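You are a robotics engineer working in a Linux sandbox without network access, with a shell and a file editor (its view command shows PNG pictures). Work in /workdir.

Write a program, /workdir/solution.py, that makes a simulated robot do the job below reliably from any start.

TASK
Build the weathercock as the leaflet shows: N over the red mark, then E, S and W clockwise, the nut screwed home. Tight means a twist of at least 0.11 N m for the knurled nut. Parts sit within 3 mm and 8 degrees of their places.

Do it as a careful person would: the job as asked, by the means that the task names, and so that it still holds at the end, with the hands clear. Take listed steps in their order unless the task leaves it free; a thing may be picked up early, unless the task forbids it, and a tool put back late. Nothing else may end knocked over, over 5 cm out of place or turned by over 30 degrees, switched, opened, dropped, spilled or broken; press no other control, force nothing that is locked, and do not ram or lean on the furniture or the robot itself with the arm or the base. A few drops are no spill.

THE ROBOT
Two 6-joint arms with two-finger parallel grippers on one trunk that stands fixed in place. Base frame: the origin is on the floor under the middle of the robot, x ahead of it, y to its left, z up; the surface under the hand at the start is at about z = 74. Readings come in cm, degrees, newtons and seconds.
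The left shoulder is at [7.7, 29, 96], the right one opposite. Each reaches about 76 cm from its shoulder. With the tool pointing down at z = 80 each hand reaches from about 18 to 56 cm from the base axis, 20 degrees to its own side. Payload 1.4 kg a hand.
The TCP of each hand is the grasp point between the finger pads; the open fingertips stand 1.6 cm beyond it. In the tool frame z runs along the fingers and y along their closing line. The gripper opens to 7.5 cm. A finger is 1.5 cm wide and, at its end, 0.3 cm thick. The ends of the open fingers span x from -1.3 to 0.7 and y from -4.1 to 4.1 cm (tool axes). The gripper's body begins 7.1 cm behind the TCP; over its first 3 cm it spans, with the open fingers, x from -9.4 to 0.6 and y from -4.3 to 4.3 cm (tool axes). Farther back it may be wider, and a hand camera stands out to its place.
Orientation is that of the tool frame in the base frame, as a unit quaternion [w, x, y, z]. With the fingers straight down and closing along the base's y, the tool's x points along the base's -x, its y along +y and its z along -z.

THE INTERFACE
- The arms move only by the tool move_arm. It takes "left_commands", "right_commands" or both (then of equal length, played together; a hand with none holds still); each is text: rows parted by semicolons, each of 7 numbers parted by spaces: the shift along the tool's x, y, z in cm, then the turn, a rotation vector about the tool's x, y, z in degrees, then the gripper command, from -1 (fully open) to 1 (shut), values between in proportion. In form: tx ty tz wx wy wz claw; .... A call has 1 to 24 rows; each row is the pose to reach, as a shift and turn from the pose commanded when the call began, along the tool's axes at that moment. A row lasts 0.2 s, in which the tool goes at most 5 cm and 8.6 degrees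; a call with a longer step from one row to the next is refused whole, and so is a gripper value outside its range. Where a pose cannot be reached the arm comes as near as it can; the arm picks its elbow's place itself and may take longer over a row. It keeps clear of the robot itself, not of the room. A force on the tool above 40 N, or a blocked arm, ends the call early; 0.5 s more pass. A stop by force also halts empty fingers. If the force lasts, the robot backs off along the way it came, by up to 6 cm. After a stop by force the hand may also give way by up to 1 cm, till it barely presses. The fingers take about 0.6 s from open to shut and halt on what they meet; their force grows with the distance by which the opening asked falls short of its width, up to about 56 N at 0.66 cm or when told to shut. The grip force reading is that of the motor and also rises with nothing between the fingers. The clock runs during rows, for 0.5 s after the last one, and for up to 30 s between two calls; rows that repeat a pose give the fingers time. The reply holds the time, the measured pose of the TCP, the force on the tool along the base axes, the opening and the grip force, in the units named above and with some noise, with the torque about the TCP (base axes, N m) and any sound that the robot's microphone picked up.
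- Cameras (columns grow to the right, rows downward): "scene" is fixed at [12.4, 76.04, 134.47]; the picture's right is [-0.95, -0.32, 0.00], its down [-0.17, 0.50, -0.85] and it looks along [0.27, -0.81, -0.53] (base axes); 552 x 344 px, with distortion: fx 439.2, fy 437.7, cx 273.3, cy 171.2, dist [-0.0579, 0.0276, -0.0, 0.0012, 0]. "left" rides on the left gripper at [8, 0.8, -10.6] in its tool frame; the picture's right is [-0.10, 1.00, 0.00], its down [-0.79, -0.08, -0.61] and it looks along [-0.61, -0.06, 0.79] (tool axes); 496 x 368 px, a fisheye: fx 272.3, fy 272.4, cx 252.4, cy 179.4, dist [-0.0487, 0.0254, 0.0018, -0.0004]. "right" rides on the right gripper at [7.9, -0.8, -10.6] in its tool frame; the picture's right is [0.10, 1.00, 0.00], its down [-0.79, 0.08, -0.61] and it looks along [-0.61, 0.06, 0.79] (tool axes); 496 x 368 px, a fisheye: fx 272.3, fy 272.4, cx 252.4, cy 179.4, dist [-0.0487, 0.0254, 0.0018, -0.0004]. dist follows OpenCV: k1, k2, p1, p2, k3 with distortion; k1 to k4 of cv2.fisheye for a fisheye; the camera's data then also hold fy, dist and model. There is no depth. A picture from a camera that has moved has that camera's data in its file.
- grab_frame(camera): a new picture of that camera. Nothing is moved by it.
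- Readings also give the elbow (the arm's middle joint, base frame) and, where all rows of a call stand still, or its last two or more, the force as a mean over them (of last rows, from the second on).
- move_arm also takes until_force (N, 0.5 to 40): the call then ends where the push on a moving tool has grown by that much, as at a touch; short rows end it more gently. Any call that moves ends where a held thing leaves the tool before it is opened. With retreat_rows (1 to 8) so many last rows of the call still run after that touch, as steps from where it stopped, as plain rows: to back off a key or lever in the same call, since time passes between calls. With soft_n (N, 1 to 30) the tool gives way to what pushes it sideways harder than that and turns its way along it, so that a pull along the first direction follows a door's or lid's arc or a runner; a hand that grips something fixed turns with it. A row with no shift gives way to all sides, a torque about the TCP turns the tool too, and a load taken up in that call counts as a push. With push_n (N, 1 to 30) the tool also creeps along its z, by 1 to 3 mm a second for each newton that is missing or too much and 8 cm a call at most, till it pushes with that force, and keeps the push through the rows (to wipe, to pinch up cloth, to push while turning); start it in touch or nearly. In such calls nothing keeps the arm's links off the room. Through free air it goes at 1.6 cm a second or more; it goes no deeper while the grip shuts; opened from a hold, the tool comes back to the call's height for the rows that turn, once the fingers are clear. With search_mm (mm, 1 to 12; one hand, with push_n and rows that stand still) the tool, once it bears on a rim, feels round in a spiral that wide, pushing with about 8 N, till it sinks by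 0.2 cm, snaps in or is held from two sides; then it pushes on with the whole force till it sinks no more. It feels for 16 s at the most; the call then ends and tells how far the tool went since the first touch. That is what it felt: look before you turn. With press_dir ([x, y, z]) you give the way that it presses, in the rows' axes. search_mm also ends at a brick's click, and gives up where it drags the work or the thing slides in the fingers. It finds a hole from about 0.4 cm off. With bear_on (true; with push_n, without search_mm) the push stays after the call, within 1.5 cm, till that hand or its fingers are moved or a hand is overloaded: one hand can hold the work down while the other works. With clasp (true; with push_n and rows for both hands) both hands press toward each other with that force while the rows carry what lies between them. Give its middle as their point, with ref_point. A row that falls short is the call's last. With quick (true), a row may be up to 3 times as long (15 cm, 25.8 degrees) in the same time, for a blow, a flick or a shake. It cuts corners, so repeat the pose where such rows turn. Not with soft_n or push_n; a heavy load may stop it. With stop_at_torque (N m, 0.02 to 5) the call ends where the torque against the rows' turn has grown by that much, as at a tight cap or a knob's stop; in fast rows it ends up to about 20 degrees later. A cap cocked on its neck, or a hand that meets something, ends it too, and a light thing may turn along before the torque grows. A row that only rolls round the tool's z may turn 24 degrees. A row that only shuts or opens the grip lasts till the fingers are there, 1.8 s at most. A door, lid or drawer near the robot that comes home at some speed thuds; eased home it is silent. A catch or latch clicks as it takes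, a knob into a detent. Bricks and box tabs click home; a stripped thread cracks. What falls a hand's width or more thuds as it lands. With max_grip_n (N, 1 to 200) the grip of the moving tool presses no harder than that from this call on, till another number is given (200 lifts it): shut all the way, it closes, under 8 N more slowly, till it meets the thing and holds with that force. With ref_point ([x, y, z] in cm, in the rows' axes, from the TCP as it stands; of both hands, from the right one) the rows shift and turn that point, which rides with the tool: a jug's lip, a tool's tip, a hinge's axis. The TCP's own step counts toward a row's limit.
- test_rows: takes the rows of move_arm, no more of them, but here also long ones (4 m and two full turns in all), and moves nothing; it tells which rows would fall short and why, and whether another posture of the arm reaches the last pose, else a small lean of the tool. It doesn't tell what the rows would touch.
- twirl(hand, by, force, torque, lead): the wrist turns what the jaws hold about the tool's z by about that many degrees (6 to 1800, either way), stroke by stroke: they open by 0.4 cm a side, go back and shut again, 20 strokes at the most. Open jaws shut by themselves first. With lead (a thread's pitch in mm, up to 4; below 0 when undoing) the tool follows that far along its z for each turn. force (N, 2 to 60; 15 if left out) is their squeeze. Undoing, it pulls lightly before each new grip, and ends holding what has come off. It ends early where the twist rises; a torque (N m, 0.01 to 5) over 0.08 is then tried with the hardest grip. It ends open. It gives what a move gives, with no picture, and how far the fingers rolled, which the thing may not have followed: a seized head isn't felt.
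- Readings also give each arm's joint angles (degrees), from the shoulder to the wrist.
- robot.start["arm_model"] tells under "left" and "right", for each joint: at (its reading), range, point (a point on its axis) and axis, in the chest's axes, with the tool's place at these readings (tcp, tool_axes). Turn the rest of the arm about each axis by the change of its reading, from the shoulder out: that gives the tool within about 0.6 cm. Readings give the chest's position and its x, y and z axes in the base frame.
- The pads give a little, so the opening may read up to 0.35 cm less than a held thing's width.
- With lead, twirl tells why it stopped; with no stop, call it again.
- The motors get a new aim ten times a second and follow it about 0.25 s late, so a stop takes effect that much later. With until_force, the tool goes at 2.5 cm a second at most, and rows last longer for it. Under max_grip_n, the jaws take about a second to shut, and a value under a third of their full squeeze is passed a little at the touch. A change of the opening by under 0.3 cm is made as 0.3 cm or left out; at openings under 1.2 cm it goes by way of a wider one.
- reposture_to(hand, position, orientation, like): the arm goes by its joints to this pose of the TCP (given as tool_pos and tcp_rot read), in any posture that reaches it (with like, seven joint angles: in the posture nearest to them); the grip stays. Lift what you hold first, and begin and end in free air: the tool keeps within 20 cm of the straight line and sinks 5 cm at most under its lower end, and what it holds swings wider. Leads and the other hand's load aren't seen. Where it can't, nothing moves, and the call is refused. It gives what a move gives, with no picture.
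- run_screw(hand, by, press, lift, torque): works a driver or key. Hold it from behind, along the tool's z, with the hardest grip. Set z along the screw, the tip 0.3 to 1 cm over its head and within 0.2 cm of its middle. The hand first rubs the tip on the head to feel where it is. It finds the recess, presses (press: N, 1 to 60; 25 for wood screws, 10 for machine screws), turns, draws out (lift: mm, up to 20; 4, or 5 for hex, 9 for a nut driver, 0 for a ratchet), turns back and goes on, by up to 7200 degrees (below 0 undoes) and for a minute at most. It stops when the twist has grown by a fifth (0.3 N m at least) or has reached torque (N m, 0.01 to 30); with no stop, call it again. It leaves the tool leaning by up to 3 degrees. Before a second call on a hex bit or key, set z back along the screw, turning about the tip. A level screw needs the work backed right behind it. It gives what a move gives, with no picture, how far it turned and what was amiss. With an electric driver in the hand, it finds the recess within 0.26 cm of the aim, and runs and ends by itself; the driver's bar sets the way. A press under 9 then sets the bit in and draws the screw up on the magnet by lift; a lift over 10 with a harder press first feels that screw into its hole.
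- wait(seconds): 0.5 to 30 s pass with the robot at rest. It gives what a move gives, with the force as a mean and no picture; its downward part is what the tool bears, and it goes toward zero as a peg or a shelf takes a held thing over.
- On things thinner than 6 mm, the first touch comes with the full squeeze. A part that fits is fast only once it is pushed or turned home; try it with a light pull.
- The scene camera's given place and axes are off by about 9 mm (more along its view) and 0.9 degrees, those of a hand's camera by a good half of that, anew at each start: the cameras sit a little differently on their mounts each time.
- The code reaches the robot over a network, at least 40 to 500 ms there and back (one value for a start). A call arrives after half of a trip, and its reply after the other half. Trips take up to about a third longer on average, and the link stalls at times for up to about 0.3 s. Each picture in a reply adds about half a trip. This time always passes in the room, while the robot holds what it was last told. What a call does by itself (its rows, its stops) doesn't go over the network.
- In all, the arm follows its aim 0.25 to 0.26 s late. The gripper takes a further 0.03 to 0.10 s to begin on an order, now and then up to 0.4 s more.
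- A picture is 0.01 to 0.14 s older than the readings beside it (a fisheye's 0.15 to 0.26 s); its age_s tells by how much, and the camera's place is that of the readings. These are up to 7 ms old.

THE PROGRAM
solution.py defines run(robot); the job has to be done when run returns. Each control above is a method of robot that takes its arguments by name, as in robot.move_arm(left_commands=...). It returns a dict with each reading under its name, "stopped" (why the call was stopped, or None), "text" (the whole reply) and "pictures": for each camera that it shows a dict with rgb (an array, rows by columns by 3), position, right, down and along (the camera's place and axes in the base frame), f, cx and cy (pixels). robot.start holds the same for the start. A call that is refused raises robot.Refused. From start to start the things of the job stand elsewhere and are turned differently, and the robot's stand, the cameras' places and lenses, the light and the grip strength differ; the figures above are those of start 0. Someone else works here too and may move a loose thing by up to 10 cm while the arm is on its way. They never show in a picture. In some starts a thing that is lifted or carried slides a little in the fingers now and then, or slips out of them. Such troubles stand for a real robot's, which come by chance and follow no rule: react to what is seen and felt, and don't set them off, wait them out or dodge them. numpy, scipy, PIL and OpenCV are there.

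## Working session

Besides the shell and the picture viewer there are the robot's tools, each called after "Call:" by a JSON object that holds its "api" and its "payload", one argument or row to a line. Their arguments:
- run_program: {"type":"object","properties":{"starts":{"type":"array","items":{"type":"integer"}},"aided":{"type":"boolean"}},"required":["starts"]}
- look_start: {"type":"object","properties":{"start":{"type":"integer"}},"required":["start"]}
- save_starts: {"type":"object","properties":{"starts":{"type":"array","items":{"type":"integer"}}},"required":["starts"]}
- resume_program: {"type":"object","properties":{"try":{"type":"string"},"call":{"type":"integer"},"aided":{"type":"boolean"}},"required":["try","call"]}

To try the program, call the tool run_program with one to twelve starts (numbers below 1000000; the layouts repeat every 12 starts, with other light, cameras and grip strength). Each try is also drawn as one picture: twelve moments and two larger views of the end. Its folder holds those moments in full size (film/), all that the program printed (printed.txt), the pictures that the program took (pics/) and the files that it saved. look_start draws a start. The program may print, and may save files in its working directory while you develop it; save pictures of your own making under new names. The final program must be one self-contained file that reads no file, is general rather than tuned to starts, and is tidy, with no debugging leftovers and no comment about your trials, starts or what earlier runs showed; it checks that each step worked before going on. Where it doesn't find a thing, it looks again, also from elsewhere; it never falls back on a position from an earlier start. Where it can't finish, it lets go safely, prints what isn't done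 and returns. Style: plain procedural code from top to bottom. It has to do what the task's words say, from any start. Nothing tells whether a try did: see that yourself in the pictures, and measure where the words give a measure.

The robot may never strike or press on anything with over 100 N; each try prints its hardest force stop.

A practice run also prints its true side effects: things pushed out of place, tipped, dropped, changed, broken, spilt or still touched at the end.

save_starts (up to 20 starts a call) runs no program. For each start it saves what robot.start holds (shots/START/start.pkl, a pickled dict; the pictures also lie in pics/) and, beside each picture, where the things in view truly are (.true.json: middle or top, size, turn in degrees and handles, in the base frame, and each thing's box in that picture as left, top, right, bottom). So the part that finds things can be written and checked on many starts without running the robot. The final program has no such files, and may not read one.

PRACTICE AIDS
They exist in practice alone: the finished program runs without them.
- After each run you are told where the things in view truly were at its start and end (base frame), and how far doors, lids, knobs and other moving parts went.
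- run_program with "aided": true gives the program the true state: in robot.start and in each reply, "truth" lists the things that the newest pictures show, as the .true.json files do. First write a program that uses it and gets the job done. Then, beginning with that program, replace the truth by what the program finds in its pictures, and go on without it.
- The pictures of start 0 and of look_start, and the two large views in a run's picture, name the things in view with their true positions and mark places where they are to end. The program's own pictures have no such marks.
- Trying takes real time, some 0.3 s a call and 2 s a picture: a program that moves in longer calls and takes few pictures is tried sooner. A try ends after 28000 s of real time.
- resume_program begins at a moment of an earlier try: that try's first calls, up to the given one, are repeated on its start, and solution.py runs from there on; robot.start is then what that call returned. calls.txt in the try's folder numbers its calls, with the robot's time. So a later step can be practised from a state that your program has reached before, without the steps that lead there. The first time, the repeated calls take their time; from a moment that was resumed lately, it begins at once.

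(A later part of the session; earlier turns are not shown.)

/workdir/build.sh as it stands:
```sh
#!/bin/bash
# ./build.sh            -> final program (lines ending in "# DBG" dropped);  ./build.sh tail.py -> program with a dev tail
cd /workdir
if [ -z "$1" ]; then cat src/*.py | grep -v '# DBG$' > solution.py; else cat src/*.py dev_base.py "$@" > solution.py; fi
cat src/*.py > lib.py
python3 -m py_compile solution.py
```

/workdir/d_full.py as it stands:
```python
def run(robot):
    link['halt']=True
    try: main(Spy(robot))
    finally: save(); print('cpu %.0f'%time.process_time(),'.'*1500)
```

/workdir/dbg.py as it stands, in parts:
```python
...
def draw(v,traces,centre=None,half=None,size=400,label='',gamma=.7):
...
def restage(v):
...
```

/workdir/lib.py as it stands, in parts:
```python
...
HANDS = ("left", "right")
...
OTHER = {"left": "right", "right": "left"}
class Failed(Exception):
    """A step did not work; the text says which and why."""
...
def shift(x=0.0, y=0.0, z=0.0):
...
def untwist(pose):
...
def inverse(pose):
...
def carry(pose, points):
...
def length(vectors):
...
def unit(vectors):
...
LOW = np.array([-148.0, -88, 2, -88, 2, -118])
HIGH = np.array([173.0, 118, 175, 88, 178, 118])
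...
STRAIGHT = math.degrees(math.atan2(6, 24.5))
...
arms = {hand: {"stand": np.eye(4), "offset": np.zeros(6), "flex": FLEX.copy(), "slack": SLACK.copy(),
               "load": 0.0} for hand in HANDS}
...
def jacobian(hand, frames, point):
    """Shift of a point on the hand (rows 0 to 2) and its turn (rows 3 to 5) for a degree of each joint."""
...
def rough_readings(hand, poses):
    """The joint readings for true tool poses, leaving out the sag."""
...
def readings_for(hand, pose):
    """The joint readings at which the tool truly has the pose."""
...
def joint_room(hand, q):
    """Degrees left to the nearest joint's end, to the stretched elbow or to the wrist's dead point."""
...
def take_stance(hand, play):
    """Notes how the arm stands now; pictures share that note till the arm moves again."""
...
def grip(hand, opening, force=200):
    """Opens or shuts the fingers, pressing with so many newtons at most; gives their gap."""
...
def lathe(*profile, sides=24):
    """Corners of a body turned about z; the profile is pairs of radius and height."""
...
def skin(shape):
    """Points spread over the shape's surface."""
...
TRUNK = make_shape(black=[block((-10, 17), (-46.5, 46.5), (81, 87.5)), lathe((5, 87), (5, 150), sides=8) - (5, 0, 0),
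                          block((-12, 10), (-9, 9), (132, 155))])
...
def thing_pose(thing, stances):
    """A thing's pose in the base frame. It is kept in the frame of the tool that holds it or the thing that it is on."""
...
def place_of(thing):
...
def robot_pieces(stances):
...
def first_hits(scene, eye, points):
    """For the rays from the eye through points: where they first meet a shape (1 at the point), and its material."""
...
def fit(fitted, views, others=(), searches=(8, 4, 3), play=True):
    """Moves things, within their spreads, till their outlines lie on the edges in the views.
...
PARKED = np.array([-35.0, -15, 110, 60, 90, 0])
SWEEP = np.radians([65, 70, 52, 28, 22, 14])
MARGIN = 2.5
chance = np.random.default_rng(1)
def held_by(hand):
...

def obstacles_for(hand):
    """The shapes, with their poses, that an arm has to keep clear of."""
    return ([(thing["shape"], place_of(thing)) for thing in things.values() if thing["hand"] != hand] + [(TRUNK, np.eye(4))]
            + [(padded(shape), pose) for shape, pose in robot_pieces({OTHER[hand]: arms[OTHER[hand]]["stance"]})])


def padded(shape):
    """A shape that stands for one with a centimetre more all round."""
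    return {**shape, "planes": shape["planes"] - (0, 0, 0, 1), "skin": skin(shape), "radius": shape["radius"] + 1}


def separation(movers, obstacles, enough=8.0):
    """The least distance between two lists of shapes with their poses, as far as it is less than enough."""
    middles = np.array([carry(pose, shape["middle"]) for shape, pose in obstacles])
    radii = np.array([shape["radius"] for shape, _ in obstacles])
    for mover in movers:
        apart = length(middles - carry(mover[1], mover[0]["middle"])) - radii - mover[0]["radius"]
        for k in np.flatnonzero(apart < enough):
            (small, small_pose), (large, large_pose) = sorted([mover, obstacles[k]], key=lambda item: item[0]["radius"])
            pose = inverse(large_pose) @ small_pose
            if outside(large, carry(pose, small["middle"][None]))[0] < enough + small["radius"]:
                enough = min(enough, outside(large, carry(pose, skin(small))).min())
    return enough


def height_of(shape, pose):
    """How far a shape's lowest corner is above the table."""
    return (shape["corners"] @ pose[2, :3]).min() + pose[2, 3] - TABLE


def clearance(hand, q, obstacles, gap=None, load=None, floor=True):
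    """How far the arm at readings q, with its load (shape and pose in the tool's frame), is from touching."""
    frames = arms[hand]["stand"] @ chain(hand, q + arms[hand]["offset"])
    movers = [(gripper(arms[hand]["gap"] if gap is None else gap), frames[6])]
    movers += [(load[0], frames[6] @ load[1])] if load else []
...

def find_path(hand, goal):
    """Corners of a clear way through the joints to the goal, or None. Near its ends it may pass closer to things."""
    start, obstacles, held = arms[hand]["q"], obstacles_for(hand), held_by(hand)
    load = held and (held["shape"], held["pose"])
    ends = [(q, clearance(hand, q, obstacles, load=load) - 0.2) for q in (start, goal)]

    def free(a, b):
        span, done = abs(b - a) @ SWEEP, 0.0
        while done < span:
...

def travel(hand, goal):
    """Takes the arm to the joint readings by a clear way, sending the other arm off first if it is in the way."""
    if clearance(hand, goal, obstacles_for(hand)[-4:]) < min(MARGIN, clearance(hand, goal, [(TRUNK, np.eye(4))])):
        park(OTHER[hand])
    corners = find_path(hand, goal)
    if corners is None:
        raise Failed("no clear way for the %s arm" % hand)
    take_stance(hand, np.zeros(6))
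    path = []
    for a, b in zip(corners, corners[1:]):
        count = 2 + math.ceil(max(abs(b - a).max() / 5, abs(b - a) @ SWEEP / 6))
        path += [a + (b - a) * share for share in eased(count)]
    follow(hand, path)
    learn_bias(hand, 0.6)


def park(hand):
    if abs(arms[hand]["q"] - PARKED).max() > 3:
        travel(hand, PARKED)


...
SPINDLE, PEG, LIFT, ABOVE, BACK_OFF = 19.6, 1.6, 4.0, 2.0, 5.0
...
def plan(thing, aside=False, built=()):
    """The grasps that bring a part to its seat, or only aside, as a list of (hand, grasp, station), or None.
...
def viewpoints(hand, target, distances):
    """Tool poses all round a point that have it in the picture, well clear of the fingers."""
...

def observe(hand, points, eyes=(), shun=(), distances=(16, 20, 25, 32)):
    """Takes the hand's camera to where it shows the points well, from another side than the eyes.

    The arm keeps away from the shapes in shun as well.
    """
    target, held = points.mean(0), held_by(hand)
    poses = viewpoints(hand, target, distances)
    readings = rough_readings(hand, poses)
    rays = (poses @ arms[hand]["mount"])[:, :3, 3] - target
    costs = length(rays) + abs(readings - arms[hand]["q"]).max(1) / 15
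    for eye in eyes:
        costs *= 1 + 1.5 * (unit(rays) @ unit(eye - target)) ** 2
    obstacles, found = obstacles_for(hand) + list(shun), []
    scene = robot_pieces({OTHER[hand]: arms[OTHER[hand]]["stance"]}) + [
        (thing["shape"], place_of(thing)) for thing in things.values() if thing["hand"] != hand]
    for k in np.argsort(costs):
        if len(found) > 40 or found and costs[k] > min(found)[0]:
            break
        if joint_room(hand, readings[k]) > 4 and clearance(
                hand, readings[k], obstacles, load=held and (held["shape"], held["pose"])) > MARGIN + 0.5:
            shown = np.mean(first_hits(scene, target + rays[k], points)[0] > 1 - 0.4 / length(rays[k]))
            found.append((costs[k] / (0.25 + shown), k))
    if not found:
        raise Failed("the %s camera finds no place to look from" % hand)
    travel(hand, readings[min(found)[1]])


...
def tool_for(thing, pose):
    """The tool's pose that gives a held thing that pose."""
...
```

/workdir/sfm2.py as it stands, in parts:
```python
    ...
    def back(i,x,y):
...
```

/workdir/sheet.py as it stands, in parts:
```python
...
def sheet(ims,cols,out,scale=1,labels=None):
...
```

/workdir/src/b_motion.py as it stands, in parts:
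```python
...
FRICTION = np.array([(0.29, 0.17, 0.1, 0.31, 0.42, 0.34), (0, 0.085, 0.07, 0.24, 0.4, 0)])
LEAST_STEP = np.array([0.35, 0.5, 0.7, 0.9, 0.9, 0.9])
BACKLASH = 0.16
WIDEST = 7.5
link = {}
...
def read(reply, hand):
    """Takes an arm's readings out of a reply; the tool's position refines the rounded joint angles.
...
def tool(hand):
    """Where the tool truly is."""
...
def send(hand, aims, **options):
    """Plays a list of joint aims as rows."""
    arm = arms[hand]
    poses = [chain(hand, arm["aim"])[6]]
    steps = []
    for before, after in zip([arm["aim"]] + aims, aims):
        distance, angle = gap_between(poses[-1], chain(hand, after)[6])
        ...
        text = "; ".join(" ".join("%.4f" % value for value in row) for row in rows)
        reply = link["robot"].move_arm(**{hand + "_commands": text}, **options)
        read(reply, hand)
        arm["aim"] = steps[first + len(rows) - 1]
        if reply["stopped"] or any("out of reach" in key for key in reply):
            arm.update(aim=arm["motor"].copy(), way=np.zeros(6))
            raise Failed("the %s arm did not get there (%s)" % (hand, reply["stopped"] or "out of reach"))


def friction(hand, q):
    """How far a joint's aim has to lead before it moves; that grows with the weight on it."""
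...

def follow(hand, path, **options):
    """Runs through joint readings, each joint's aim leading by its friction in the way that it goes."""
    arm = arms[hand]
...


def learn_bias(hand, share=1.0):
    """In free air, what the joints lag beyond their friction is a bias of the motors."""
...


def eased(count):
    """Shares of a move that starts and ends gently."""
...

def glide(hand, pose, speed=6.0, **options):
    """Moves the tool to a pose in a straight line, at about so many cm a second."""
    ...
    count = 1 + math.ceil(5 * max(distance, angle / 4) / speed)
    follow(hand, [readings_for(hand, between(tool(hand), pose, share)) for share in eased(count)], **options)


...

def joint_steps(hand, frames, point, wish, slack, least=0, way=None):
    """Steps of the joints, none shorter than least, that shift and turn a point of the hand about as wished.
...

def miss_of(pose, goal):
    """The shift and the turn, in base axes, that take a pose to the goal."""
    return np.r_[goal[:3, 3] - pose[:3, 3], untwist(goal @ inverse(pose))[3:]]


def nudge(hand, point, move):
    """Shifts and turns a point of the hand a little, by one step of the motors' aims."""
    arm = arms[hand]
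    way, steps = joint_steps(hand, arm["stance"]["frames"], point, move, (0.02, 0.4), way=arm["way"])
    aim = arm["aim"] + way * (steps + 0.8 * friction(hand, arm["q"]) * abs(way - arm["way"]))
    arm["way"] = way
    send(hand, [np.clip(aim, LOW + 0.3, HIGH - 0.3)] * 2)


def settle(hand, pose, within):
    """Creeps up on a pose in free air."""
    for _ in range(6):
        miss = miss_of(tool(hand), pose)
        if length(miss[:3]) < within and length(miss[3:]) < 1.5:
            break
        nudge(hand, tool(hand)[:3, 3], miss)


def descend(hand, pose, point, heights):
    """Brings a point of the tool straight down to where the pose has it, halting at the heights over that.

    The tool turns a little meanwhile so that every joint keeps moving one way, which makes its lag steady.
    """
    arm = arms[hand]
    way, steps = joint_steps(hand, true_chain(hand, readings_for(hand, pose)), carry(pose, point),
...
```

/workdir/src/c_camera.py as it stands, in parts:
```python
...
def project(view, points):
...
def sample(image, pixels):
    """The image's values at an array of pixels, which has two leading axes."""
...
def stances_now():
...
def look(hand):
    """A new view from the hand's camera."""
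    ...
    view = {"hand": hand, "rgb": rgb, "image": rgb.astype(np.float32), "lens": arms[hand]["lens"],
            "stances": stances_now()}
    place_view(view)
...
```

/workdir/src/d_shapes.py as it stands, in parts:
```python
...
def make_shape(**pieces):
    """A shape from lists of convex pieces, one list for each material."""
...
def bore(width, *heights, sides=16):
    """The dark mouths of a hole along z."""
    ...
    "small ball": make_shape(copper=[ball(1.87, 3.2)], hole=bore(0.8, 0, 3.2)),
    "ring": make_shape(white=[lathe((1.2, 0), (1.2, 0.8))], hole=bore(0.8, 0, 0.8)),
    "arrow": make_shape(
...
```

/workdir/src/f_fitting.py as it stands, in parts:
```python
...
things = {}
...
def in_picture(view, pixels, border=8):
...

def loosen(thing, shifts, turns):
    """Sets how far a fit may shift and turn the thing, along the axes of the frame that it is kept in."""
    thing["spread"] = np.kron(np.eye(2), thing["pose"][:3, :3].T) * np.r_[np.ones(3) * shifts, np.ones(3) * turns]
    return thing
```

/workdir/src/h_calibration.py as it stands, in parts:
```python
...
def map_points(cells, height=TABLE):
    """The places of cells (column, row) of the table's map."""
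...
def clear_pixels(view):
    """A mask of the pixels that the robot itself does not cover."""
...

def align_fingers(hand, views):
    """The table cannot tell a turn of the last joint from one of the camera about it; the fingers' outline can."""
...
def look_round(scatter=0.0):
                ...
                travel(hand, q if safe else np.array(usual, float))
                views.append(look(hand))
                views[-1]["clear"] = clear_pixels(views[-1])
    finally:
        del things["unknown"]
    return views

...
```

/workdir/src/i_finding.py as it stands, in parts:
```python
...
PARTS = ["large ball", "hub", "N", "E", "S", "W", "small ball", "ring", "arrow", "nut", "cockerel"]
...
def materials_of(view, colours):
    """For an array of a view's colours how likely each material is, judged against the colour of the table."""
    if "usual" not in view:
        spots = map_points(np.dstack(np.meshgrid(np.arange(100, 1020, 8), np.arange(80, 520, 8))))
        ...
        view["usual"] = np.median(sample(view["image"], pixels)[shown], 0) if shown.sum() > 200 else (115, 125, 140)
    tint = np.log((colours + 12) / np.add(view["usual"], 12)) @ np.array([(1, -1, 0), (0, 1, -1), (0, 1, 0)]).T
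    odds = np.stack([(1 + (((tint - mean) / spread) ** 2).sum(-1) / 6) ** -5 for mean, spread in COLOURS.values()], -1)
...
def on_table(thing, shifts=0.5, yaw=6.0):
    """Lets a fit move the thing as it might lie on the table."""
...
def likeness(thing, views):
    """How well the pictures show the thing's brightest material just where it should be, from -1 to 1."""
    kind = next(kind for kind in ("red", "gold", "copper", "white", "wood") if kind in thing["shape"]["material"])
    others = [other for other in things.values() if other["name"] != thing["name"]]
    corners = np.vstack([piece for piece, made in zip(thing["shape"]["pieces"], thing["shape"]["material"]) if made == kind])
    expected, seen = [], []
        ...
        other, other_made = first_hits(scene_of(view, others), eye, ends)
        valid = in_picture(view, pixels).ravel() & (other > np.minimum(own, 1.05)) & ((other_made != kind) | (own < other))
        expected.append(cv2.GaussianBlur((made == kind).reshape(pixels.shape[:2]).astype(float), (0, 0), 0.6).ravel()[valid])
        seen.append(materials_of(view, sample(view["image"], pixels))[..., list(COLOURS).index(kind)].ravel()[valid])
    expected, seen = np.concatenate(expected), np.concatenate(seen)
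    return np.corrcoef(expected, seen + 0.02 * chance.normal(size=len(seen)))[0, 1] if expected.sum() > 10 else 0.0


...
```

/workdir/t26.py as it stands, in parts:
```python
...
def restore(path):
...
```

```bash
cd /workdir && cp -r src src_ctx6 && python3 - <<'E'
import re
def sub(path, old, new, count=1):
    s=open(path).read(); assert s.count(old)>=1, (path, old[:60]); open(path,'w').write(s.replace(old,new) if count==0 else s.replace(old,new,count))
p='src/b_motion.py'
sub(p,'''LEAST_STEP = np.array([0.35, 0.5, 0.7, 0.9, 0.9, 0.9])
''','''STIFFNESS = np.array([1.4, 1.4, 1.4, 0.175, 0.175, 0.175])
''')
sub(p,'''        reply = link["robot"].move_arm(**{hand + "_commands": text}, **options)
''','''        try:
            reply = link["robot"].move_arm(**{hand + "_commands": text}, **options)
        except link["robot"].Refused as refusal:
            raise Failed("a move of the %s arm was refused (%s)" % (hand, refusal))
''')
s=open(p).read()
a=s.index('def follow('); b=s.index('def learn_bias(')
s=s[:a]+'''def follow(hand, path, push=0.0):
    """Runs through joint readings, each joint's aim leading by its friction in the way that it goes, and by push."""
    arm = arms[hand]
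    here, way, lead, aims = arm["q"].copy(), arm["way"].copy(), arm["bias"] + push, []
    for q in path:
        moving = abs(q - here) > 0.025
        way = np.where(moving, np.sign(q - here), way)
        if not aims and (way != arm["way"]).any():
            aims.append(here + lead + 0.8 * friction(hand, here) * way)
        if moving[0] and way[0] * (here[0] - arm["swing"]) < 0:
            arm["swing"] = here[0]
        here = np.where(moving, q, here)
        aims.append(q + lead + friction(hand, q) * way)
    aims = [np.clip(aim, LOW + 0.3, HIGH - 0.3) for aim in aims]
    for aim in aims:
        aim[2] = max(aim[2], STRAIGHT + 3)
    arm["way"] = way
    send(hand, aims + aims[-1:])


def relax(hand):
    """Lets the arm stay where it is without pressing on anything."""
    follow(hand, [arms[hand]["q"]])


def push_down(hand, point, force):
    """How far the joints' aims have to lead to press a point of the hand straight down with so many newtons."""
    return -0.01 * force * np.degrees(jacobian(hand, arms[hand]["stance"]["frames"], point)[2]) / STIFFNESS


'''+s[b:]
s=s.replace('def glide(hand, pose, speed=6.0, **options):','def glide(hand, pose, speed=6.0):').replace('for share in eased(count)], **options)','for share in eased(count)])')
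a=s.index('def joint_steps(')
s=s[:a]+'''def miss_of(pose, goal):
    """The shift and the turn, in base axes, that take a pose to the goal."""
    return np.r_[goal[:3, 3] - pose[:3, 3], untwist(goal @ inverse(pose))[3:]]


def nudge(hand, point, move):
    """Shifts and turns a point of the hand a little, by one step of the aims in which few joints turn back."""
    arm, slack = arms[hand], np.repeat((0.02, 0.4), 3)
    moves = jacobian(hand, arm["stance"]["frames"], point) / slack[:, None]
    risk = (0.14 * length(moves.T)) ** 2
    trials = [(way, *optimize.nnls(np.vstack([moves * way, 0.7 * np.eye(6)]), np.r_[move / slack, np.zeros(6)]))
              for way in np.array(list(itertools.product((-1, 1), repeat=6)))]
    way, steps, _ = min(trials, key=lambda trial: trial[2] ** 2 + risk @ (trial[0] != arm["way"]))
    aim = arm["aim"] + way * (steps + 0.8 * friction(hand, arm["q"]) * abs(way - arm["way"]))
    arm["way"] = way
    send(hand, [np.clip(aim, LOW + 0.3, HIGH - 0.3)] * 2)


def settle(hand, pose, within):
    """Creeps up on a pose; where something is in the way, the arm is left without pressing on it."""
    for _ in range(4):
        miss = miss_of(tool(hand), pose)
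        if length(miss[:3]) < within and length(miss[3:]) < 1.5:
            return
        nudge(hand, tool(hand)[:3, 3], miss)
    relax(hand)


'''
open(p,'w').write(s)

p='src/c_camera.py'
sub(p,'''            "stances": stances_now()}''','''            "table": arms[hand].get("table"), "stances": stances_now()}''')

p='src/h_calibration.py'
sub(p,'''                views.append(look(hand))
                views[-1]["clear"] = clear_pixels(views[-1])
''','''                views.append(look(hand))
                views[-1]["clear"] = clear_pixels(views[-1])
                views[-1]["table"] = table_colour(views[-1])
            arms[hand]["table"] = np.median([view["table"] for view in views if view["hand"] == hand], 0)
''')
sub(p,'''def align_fingers(''','''def table_colour(view):
    """The usual colour of the table in a view from high above it."""
    pixels = project(view, map_points(np.dstack(np.meshgrid(np.arange(100, 1020, 8), np.arange(80, 520, 8)))))
    return np.median(sample(view["image"], pixels)[in_picture(view, pixels) & (sample(view["clear"], pixels) > 0)], 0)


def align_fingers(''')
p='src/i_finding.py'
s=open(p).read()
a=s.index('    if "usual" not in view:'); b=s.index('    tint = np.log((colours')
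s=s[:a]+s[b:].replace('np.add(view["usual"], 12)','(view["table"] + 12)')
open(p,'w').write(s)

p='src/f_fitting.py'
sub(p,'''def loosen(thing, shifts, turns):
    """Sets how far a fit may shift and turn the thing, along the axes of the frame that it is kept in."""
    thing["spread"] = np.kron(np.eye(2), thing["pose"][:3, :3].T) * np.r_[np.ones(3) * shifts, np.ones(3) * turns]
''','''def loosen(thing, shifts, turns, axes=np.eye(4)):
    """Sets how far a fit may shift and turn the thing, along axes in the frame that it is kept in."""
    ways = (inverse(thing["pose"]) @ axes)[:3, :3]
    thing["spread"] = np.kron(np.eye(2), ways) * np.r_[np.ones(3) * shifts, np.ones(3) * turns]
''')
E
cat >> dbg.py <<'E'
_load=load
def load(path):
    V=_load(path)
    if 'table' not in V[0]:
        for h in HANDS:
            S=[v for v in V if v['hand']==h and 'clear' in v]
            for v in S: v['table']=table_colour(v)
            arms[h]['table']=np.median([v['table'] for v in S],0)
        for v in V: v.setdefault('table',arms[v['hand']]['table'])
    return V
E
./build.sh d_full.py; cat > t32.py <<'E'
from dbg import *
import sys,collections
D=collections.defaultdict(list)
for s in eval(sys.argv[1]):
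    V=load(f'runs/028_start{s}/views.pkl')
    for v in V[26:]:
        restage(v)
        for n,t in things.items():
            if n in PARTS and t['hand']==v['hand'] : D[n].append((round(likeness(t,[v]),2),s,v['n']))
            if n in ('ring','large ball') and not t['hand'] and length(t['pose'][:3,3]-v['stances'][v['hand']]['frames'][6][:3,3])<7: D[n+' seen'].append((round(likeness(t,[v]),2),s,v['n']))
for n in D: print(n,len(D[n]),[(float(a),b,c) for a,b,c in sorted(D[n])[:5]],np.median([x[0] for x in D[n]]))
E
python3 t32.py "(1,3,5,6,8,10,12)"
```

```text
large ball seen 8 [(0.74, 1, 86), (0.82, 6, 84), (0.85, 3, 120), (0.87, 3, 87), (0.9, 5, 85)] 0.885
large ball 30 [(0.75, 6, 92), (0.76, 6, 98), (0.78, 1, 114), (0.79, 3, 92), (0.79, 8, 89)] 0.875
hub 26 [(0.65, 10, 141), (0.72, 3, 136), (0.73, 5, 141), (0.75, 5, 136), (0.76, 8, 138)] 0.83
N 48 [(0.38, 10, 174), (0.64, 1, 176), (0.64, 12, 202), (0.68, 3, 225), (0.7, 3, 190)] 0.84
E 53 [(0.14, 8, 368), (0.29, 10, 223), (0.43, 1, 247), (0.43, 8, 308), (0.45, 8, 338)] 0.8
W 7 [(0.44, 10, 354), (0.51, 10, 358), (0.53, 10, 348), (0.75, 5, 290), (0.8, 10, 324)] 0.75
ring seen 47 [(0.02, 10, 478), (0.05, 10, 687), (0.05, 10, 878), (0.07, 10, 705), (0.08, 10, 876)] 0.26
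S 7 [(-0.1, 10, 298), (0.85, 10, 283), (0.86, 10, 277), (0.87, 10, 272), (0.88, 10, 293)] 0.87
small ball 4 [(0.8, 10, 397), (0.89, 10, 375), (0.9, 10, 380), (0.9, 10, 386)] 0.895
ring 4 [(-0.07, 10, 428), (-0.02, 10, 417), (0.02, 10, 422), (0.16, 10, 435)] 0.0
arrow 4 [(0.34, 10, 457), (0.55, 10, 466), (0.73, 10, 472), (0.84, 10, 478)] 0.64
nut 4 [(0.64, 10, 503), (0.64, 10, 512), (0.75, 10, 509), (0.76, 10, 497)] 0.6950000000000001
cockerel 2 [(0.92, 10, 889), (0.93, 10, 893)] 0.925
```

```bash
cd /workdir && cat > t33.py <<'E'
from dbg import *
ims=[]
for s,ns in ((10,(409,411,417,422,428,435)),(6,None)):
    V=load(f'runs/028_start{s}/views.pkl')
    for v in ([v for v in V if v['n'] in ns or v['n']-1 in ns][:6] if ns else V[-2:]):
        restage(v); t=things['ring']; P=thing_pose(t,v['stances']); c=P[:3,3]+(0,0,.4)
        px=project(v,carry(P,lathe((0.85,0.8),sides=8)))
        col=sample(v['image'],px[None])[0]; tint=np.log((col+12)/(v['table']+12))@np.array([(1,-1,0),(0,1,-1),(0,1,0)]).T
        print(s,v['n'],v['hand'],v['table'],np.median(col,0),np.median(tint,0),'%.2f'%likeness(t,[v]))
        ims.append(draw(v,[],c,3,300,str(v['n']),1))
sheet(ims,4,'v/a.png')
E
python3 t33.py
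```

```text
10 410 left [107.22 125.89 152.82] [152.01 158.44 171.45] [0.12 0.13 0.21] 0.28
10 417 left [107.22 125.89 152.82] [125.54 131.68 143.36] [0.12 0.09 0.04] -0.03
10 422 left [107.22 125.89 152.82] [114.72 120.22 127.32] [ 0.12  0.12 -0.05] 0.01
10 423 right [115.47 127.26 144.16] [31.25 32.45 37.95] [ 0.07  0.01 -1.16] 0.49
10 428 left [107.22 125.89 152.82] [137.98 141.37 148.76] [0.14 0.14 0.1 ] -0.06
10 429 right [115.47 127.26 144.16] [39.25 41.04 46.54] [ 0.06  0.01 -1.06] 0.50
6 121 right [112.03 116.52 125.94] [204.89 194.85 190.47] [0.08 0.09 0.48] 0.65
6 126 left [113.23 120.48 132.81] [211.15 204.62 208.02] [0.09 0.08 0.49] 0.44
```

View /workdir/v/a.png

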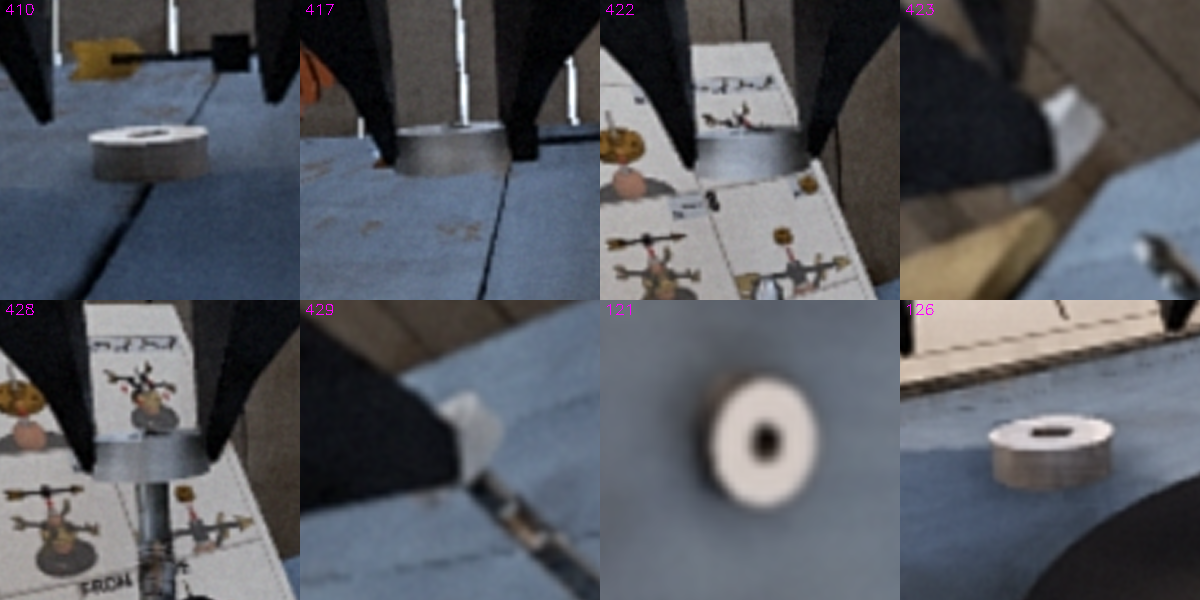

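```bash
cd /workdir && cat > ed.py <<'E'
def sub(path, old, new):
    s=open(path).read(); assert s.count(old)==1, (path, s.count(old), old[:70]); open(path,'w').write(s.replace(old,new))
def between(path, a, b, new):
    s=open(path).read(); i=s.index(a); j=s.index(b,i) if b else len(s); open(path,'w').write(s[:i]+new+s[j:])
E
python3 - <<'E'
from ed import *
sub('src/d_shapes.py','''    "ring": make_shape(white=[lathe((1.2, 0), (1.2, 0.8))], hole=bore(0.8, 0, 0.8)),''',
'''    "ring": make_shape(steel=[lathe((1.2, 0), (1.2, 0.78))], white=[lathe((1.2, 0.78), (1.2, 0.8))], hole=bore(0.8, 0, 0.8)),''')
p='src/i_finding.py'
sub(p,'''        valid = in_picture(view, pixels).ravel() & (other > np.minimum(own, 1.05)) & ((other_made != kind) | (own < other))
''','''        valid = in_picture(view, pixels).ravel() & (other > np.minimum(own, 1.05)) & (made != "steel")
        valid &= (other_made != kind) | (own < other)
''')
sub(p,'''    return np.corrcoef(expected, seen + 0.02 * chance.normal(size=len(seen)))[0, 1] if expected.sum() > 10 else 0.0
''','''    if min(expected.sum(), (1 - expected).sum()) < 20:
        return thing["support"]
    return np.corrcoef(expected, seen + 0.02 * chance.normal(size=len(seen)))[0, 1]
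''')
sub(p,'''    """How well the pictures show the thing's brightest material just where it should be, from -1 to 1."""''',
'''    """How well the pictures show the thing's brightest material just where it should be, from -1 to 1.

    Where too little of that is in sight, the support of its outline stands in.
    """''')
E
./build.sh d_full.py; cat > t34.py <<'E'
from dbg import *
for s,ns in ((10,(409,411,417,422,428,435,438)),(6,None)):
    V=load(f'runs/028_start{s}/views.pkl')
    for v in ([v for v in V if v['n'] in ns or v['n']-1 in ns] if ns else V[-2:]):
        restage(v); t=things['ring']; b=t['pose']; out=[]
        for d in (0,1.2,4):
            t['pose']=shift(d,0,0)@b if t['hand'] else shift(0,d,0)@b
            fit([loosen(t,.15,1.5) if t['hand'] else on_table(t,.2,3)],[v],things.values(),play=False)
            out.append('%s s%.2f l%.2f'%(t['pose'][:3,3]-b[:3,3],t['support'],likeness(t,[v])))
        print(s,v['n'],v['hand'],t['hand'],*out)
E
python3 t34.py
```

```text
10 410 left None [ 0.01  0.   -0.04] s0.84 l0.94 [-0.11  0.55  0.03] s0.74 l0.91 [ 0.18  4.07 -0.01] s0.16 l-0.03
10 417 left left [-0.06 -0.02  0.  ] s0.72 l0.57 [1.14 0.25 0.  ] s0.25 l-0.16 [ 3.89 -0.02  0.  ] s0.16 l-0.04
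10 422 left left [-0.02 -0.01  0.01] s0.45 l0.10 [ 1.11 -0.28 -0.02] s0.29 l0.39 [ 3.96  0.15 -0.08] s0.35 l0.08
10 423 right left [-0.1   0.02 -0.07] s0.97 l0.97 [ 1.17  0.03 -0.18] s0.42 l-0.13 [ 4.07 -0.03  0.03] s0.06 l-0.03
10 428 left left [ 0.02 -0.01  0.09] s0.67 l0.18 [ 1.23  0.06 -0.02] s0.35 l0.42 [4.01 0.05 0.13] s0.31 l0.27
10 429 right left [-0.02  0.04 -0.08] s0.70 l0.92 [ 1.38 -0.01 -0.25] s0.25 l-0.15 [ 4.2  -0.12  0.1 ] s0.23 l0.15
10 435 left left [-0.02  0.01 -0.03] s0.60 l0.60 [ 0.97 -0.08 -0.13] s0.47 l-0.13 [3.95 0.07 0.2 ] s0.34 l-0.02
10 436 right left [-0.01  0.05 -0.09] s0.57 l0.23 [ 1.42 -0.14  0.02] s0.49 l0.21 [ 4.08 -0.07  0.04] s0.37 l0.01
10 439 left None [-0.22  0.31 -0.03] s0.68 l0.74 [-0.18  0.79  0.  ] s0.37 l0.09 [-0.19  3.94 -0.02] s0.27 l0.31
6 121 right None [-0.23  0.03  0.  ] s0.82 l0.97 [-0.23  0.1  -0.02] s0.80 l0.98 [-0.01  3.95 -0.  ] s0.03 l-0.04
6 126 left None [-0.06  0.01 -0.01] s0.90 l0.96 [0.16 0.95 0.02] s0.25 l0.06 [ 0.04  4.   -0.  ] s0.04 l0.03
```

```bash
cd /workdir && python3 - <<'E'
from ed import *
p='src/g_paths.py'
between(p,'def obstacles_for(','def separation(','''def padded(shape):
    """A shape that stands for one with a centimetre more all round."""
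    return {**shape, "planes": shape["planes"] - (0, 0, 0, 1), "skin": skin(shape), "radius": shape["radius"] + 1}


def bulk_of(thing):
    """The shape to keep clear of; the cockerel tips easily, so it is given more room."""
    return padded(thing["shape"]) if thing["name"] == "cockerel" else thing["shape"]


def bulk_of_arm(hand):
    """The shapes, with their poses, of an arm that stands still."""
    return [(padded(shape), pose) for shape, pose in robot_pieces({hand: arms[hand]["stance"]})]


def obstacles_for(hand):
    """The shapes, with their poses, that an arm has to keep clear of."""
    return ([(bulk_of(thing), place_of(thing)) for thing in things.values() if thing["hand"] != hand]
            + [(TRUNK, np.eye(4))] + bulk_of_arm(OTHER[hand]))


def load_of(hand):
    """The shape that a hand holds, with its pose in the tool's frame, or None."""
    held = held_by(hand)
    return held and (held["shape"], held["pose"])


''')
between(p,'def find_path(','def park(','''def find_path(hand, goal, margin):
    """Corners of a clear way through the joints to the goal, or None. Near its ends it may pass closer to things."""
    start, obstacles, load = arms[hand]["q"], obstacles_for(hand), load_of(hand)
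    ends = [(q, clearance(hand, q, obstacles, load=load) - 0.2) for q in (start, goal)]

    def free(a, b):
        span, done = abs(b - a) @ SWEEP, 0.0
        while done < span:
            q = a + (b - a) * done / span
            needed = min([margin] + [room + 0.08 * abs(q - end) @ SWEEP for end, room in ends])
            spare = clearance(hand, q, obstacles, load=load) - needed
            if spare < 0:
                return False
            done += 1.5 * spare + 1.5
        return True

    trees = [[[start]], [[goal]]]
    if free(start, goal):
        return [start, goal]
    for attempt in range(1500):
        own, other = trees[attempt % 2], trees[1 - attempt % 2]
        wish = start + (goal - start) * chance.random()
        wish[1:4] += (FOLDED - wish[1:4]) * chance.uniform(-1, 1).clip(0)
        wish += chance.normal(size=6) * (8 + attempt / 15)
        branch = min(own, key=lambda path: abs(path[-1] - wish) @ SWEEP)
        q = branch[-1] + (wish - branch[-1]) * min(1, 25 / (abs(wish - branch[-1]) @ SWEEP))
        if joint_room(hand, q) > 2 and free(q, branch[-1]):
            own.append(branch + [q])
            meeting = min(other, key=lambda path: abs(path[-1] - q) @ SWEEP)
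            if free(q, meeting[-1]):
                path = (own[-1] + meeting[::-1])[::1 - 2 * (attempt % 2)]
                corners = [0]
                while corners[-1] < len(path) - 1:
                    first = corners[-1]
                    corners.append(next(k for k in range(len(path) - 1, first, -1)
                                        if k == first + 1 or free(path[first], path[k])))
                return [path[k] for k in corners]
    return None


def travel(hand, goal):
    """Takes the arm to the joint readings by a clear way, slowly at its corners and near things.

    The other arm is sent off first if it is in the way.
    """
    if clearance(hand, goal, bulk_of_arm(OTHER[hand]), floor=False) < MARGIN and goal is not PARKED:
        park(OTHER[hand])
    corners = find_path(hand, goal, MARGIN)
    if corners is None and goal is not PARKED:
        park(OTHER[hand])
    corners = corners or find_path(hand, goal, MARGIN) or find_path(hand, goal, MARGIN / 2)
    if corners is None:
        raise Failed("no clear way for the %s arm" % hand)
    take_stance(hand, np.zeros(6))
    obstacles, path = obstacles_for(hand), [corners[0]]
    for a, b in zip(corners, corners[1:]):
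        span, done = max(1.2 * abs(b - a).max(), abs(b - a) @ SWEEP), 0.0
        while done < span:
            room = max(0.0, clearance(hand, path[-1], obstacles, load=load_of(hand)))
            done = min(span, done + min(8.0, 0.8 + 1.5 * room, 0.8 + 0.7 * done, 0.5 + 0.45 * (span - done)))
            path.append(a + (b - a) * done / span)
    follow(hand, path)
    learn_bias(hand, 0.6)


def approach(hand, pose, opening):
    """Takes the empty hand to a pose, where it is to have that opening; on the way it is as narrow as it can be."""
    if opening < arms[hand]["opening"]:
        grip(hand, opening)
    travel(hand, readings_for(hand, pose))
    if opening > arms[hand]["opening"]:
        grip(hand, opening)


''')
sub(p,'''SWEEP = np''','''FOLDED = np.array([-15.0, 130, 20])
SWEEP = np''')

p='src/k_looking.py'
between(p,'def observe(',None,'''def observe(hand, points, eyes, shun):
    """Takes the hand's camera to where it shows the points well, from another side than the eyes.

    The arm keeps away from the shapes in shun as well; if it has no such place, it goes out of the way.
    """
    target = points.mean(0)
    poses = viewpoints(hand, target, (16, 20, 25, 32, 40, 50))
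    readings = rough_readings(hand, poses)
    rays = (poses @ arms[hand]["mount"])[:, :3, 3] - target
    costs = length(rays) + abs(readings - arms[hand]["q"]).max(1) / 15
    for eye in eyes:
        costs *= 1 + 1.5 * (unit(rays) @ unit(eye - target)) ** 2
    obstacles, found = obstacles_for(hand) + shun, []
    scene = robot_pieces({OTHER[hand]: arms[OTHER[hand]]["stance"]}) + [
        (thing["shape"], place_of(thing)) for thing in things.values()]
    for k in np.argsort(costs):
        if len(found) > 40 or found and costs[k] > min(found)[0]:
            break
        if joint_room(hand, readings[k]) > 4 and clearance(hand, readings[k], obstacles) > MARGIN + 0.5:
            shown = np.mean(first_hits(scene, target + rays[k], points)[0] > 1 - 0.4 / length(rays[k]))
            found.append((costs[k] / (0.25 + shown), k))
    for _, k in sorted(found)[:4]:
        corners = find_path(hand, readings[k], MARGIN)
        if corners:
            return run_along(hand, corners)
    park(hand)


''')
p='src/g_paths.py'
between(p,'def travel(','def approach(','''def run_along(hand, corners):
    """Runs along a way through the joints, slowly at its corners and near things."""
    take_stance(hand, np.zeros(6))
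    obstacles, path = obstacles_for(hand), [corners[0]]
    for a, b in zip(corners, corners[1:]):
        span, done = max(1.2 * abs(b - a).max(), abs(b - a) @ SWEEP), 0.0
        while done < span:
            room = max(0.0, clearance(hand, path[-1], obstacles, load=load_of(hand)))
            done = min(span, done + min(8.0, 0.8 + 1.5 * room, 0.8 + 0.7 * done, 0.5 + 0.45 * (span - done)))
            path.append(a + (b - a) * done / span)
    follow(hand, path)
    learn_bias(hand, 0.6)


def travel(hand, goal):
    """Takes the arm to the joint readings by a clear way, sending the other arm off first if it is in the way."""
    hindered = clearance(hand, goal, bulk_of_arm(OTHER[hand]), floor=False) < MARGIN
    corners = None if hindered else find_path(hand, goal, MARGIN)
    if corners is None and goal is not PARKED:
        park(OTHER[hand])
    corners = corners or find_path(hand, goal, MARGIN) or find_path(hand, goal, MARGIN / 2)
    if corners is None:
        raise Failed("no clear way for the %s arm" % hand)
    run_along(hand, corners)


''')
E
./build.sh d_full.py; cat > t29.py <<'E'
from t26 import *
import lib,time
restore('028_start5/cp_290')
t=things['W']; steps=plan(t,aside=True); h,g,st=steps[0]
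goal=readings_for(h,tool_for(t,shift(0,0,LIFT)@st['pose'])); load=(t['shape'],t['pose']); ob=obstacles_for(h)
for k in range(8):
    t0=time.time(); p=find_path(h,goal,2.5); print(p and len(p),round(time.time()-t0,1), p and sum(abs(b-a)@SWEEP for a,b in zip(p,p[1:])))
print(np.array(p))
E
python3 t29.py
```

```text
Traceback (most recent call last):
  File "/workdir/t29.py", line 7, in <module>
    t0=time.time(); p=find_path(h,goal,2.5); print(p and len(p),round(time.time()-t0,1), p and sum(abs(b-a)@SWEEP for a,b in zip(p,p[1:])))
                      ~~~~~~~~~^^^^^^^^^^^^
  File "/workdir/lib.py", line 886, in find_path
    wish[1:4] += (FOLDED - wish[1:4]) * chance.uniform(-1, 1).clip(0)
                                        ^^^^^^^^^^^^^^^^^^^^^^^^^^
AttributeError: 'float' object has no attribute 'clip'
```

```bash
cd /workdir && sed -i 's/chance.uniform(-1, 1).clip(0)/max(0.0, chance.uniform(-0.5, 1))/' src/g_paths.py && ./build.sh d_full.py && python3 t29.py
```

```text
6 2.0 251.7415045328461
4 1.2 208.9587011174076
4 1.2 257.4864462603352
5 1.6 239.02586155888292
4 5.1 311.5817024892707
5 1.0 258.42685795970135
5 3.0 260.5935671445865
6 5.8 231.63334799883012
[[ -4.73  36.99 114.97 -23.61  67.21  -9.  ]
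 [ -5.36  30.26 123.62 -18.76  77.07 -17.46]
 [ -8.02  29.56 104.16 -33.96  74.99 -28.15]
 [ 16.84  10.82 111.11  -7.65  83.12 -24.18]
 [ 44.29  32.57 111.94 -22.44  75.31   1.26]
 [ 52.63  40.87 109.75 -28.5   75.96   0.49]]
```

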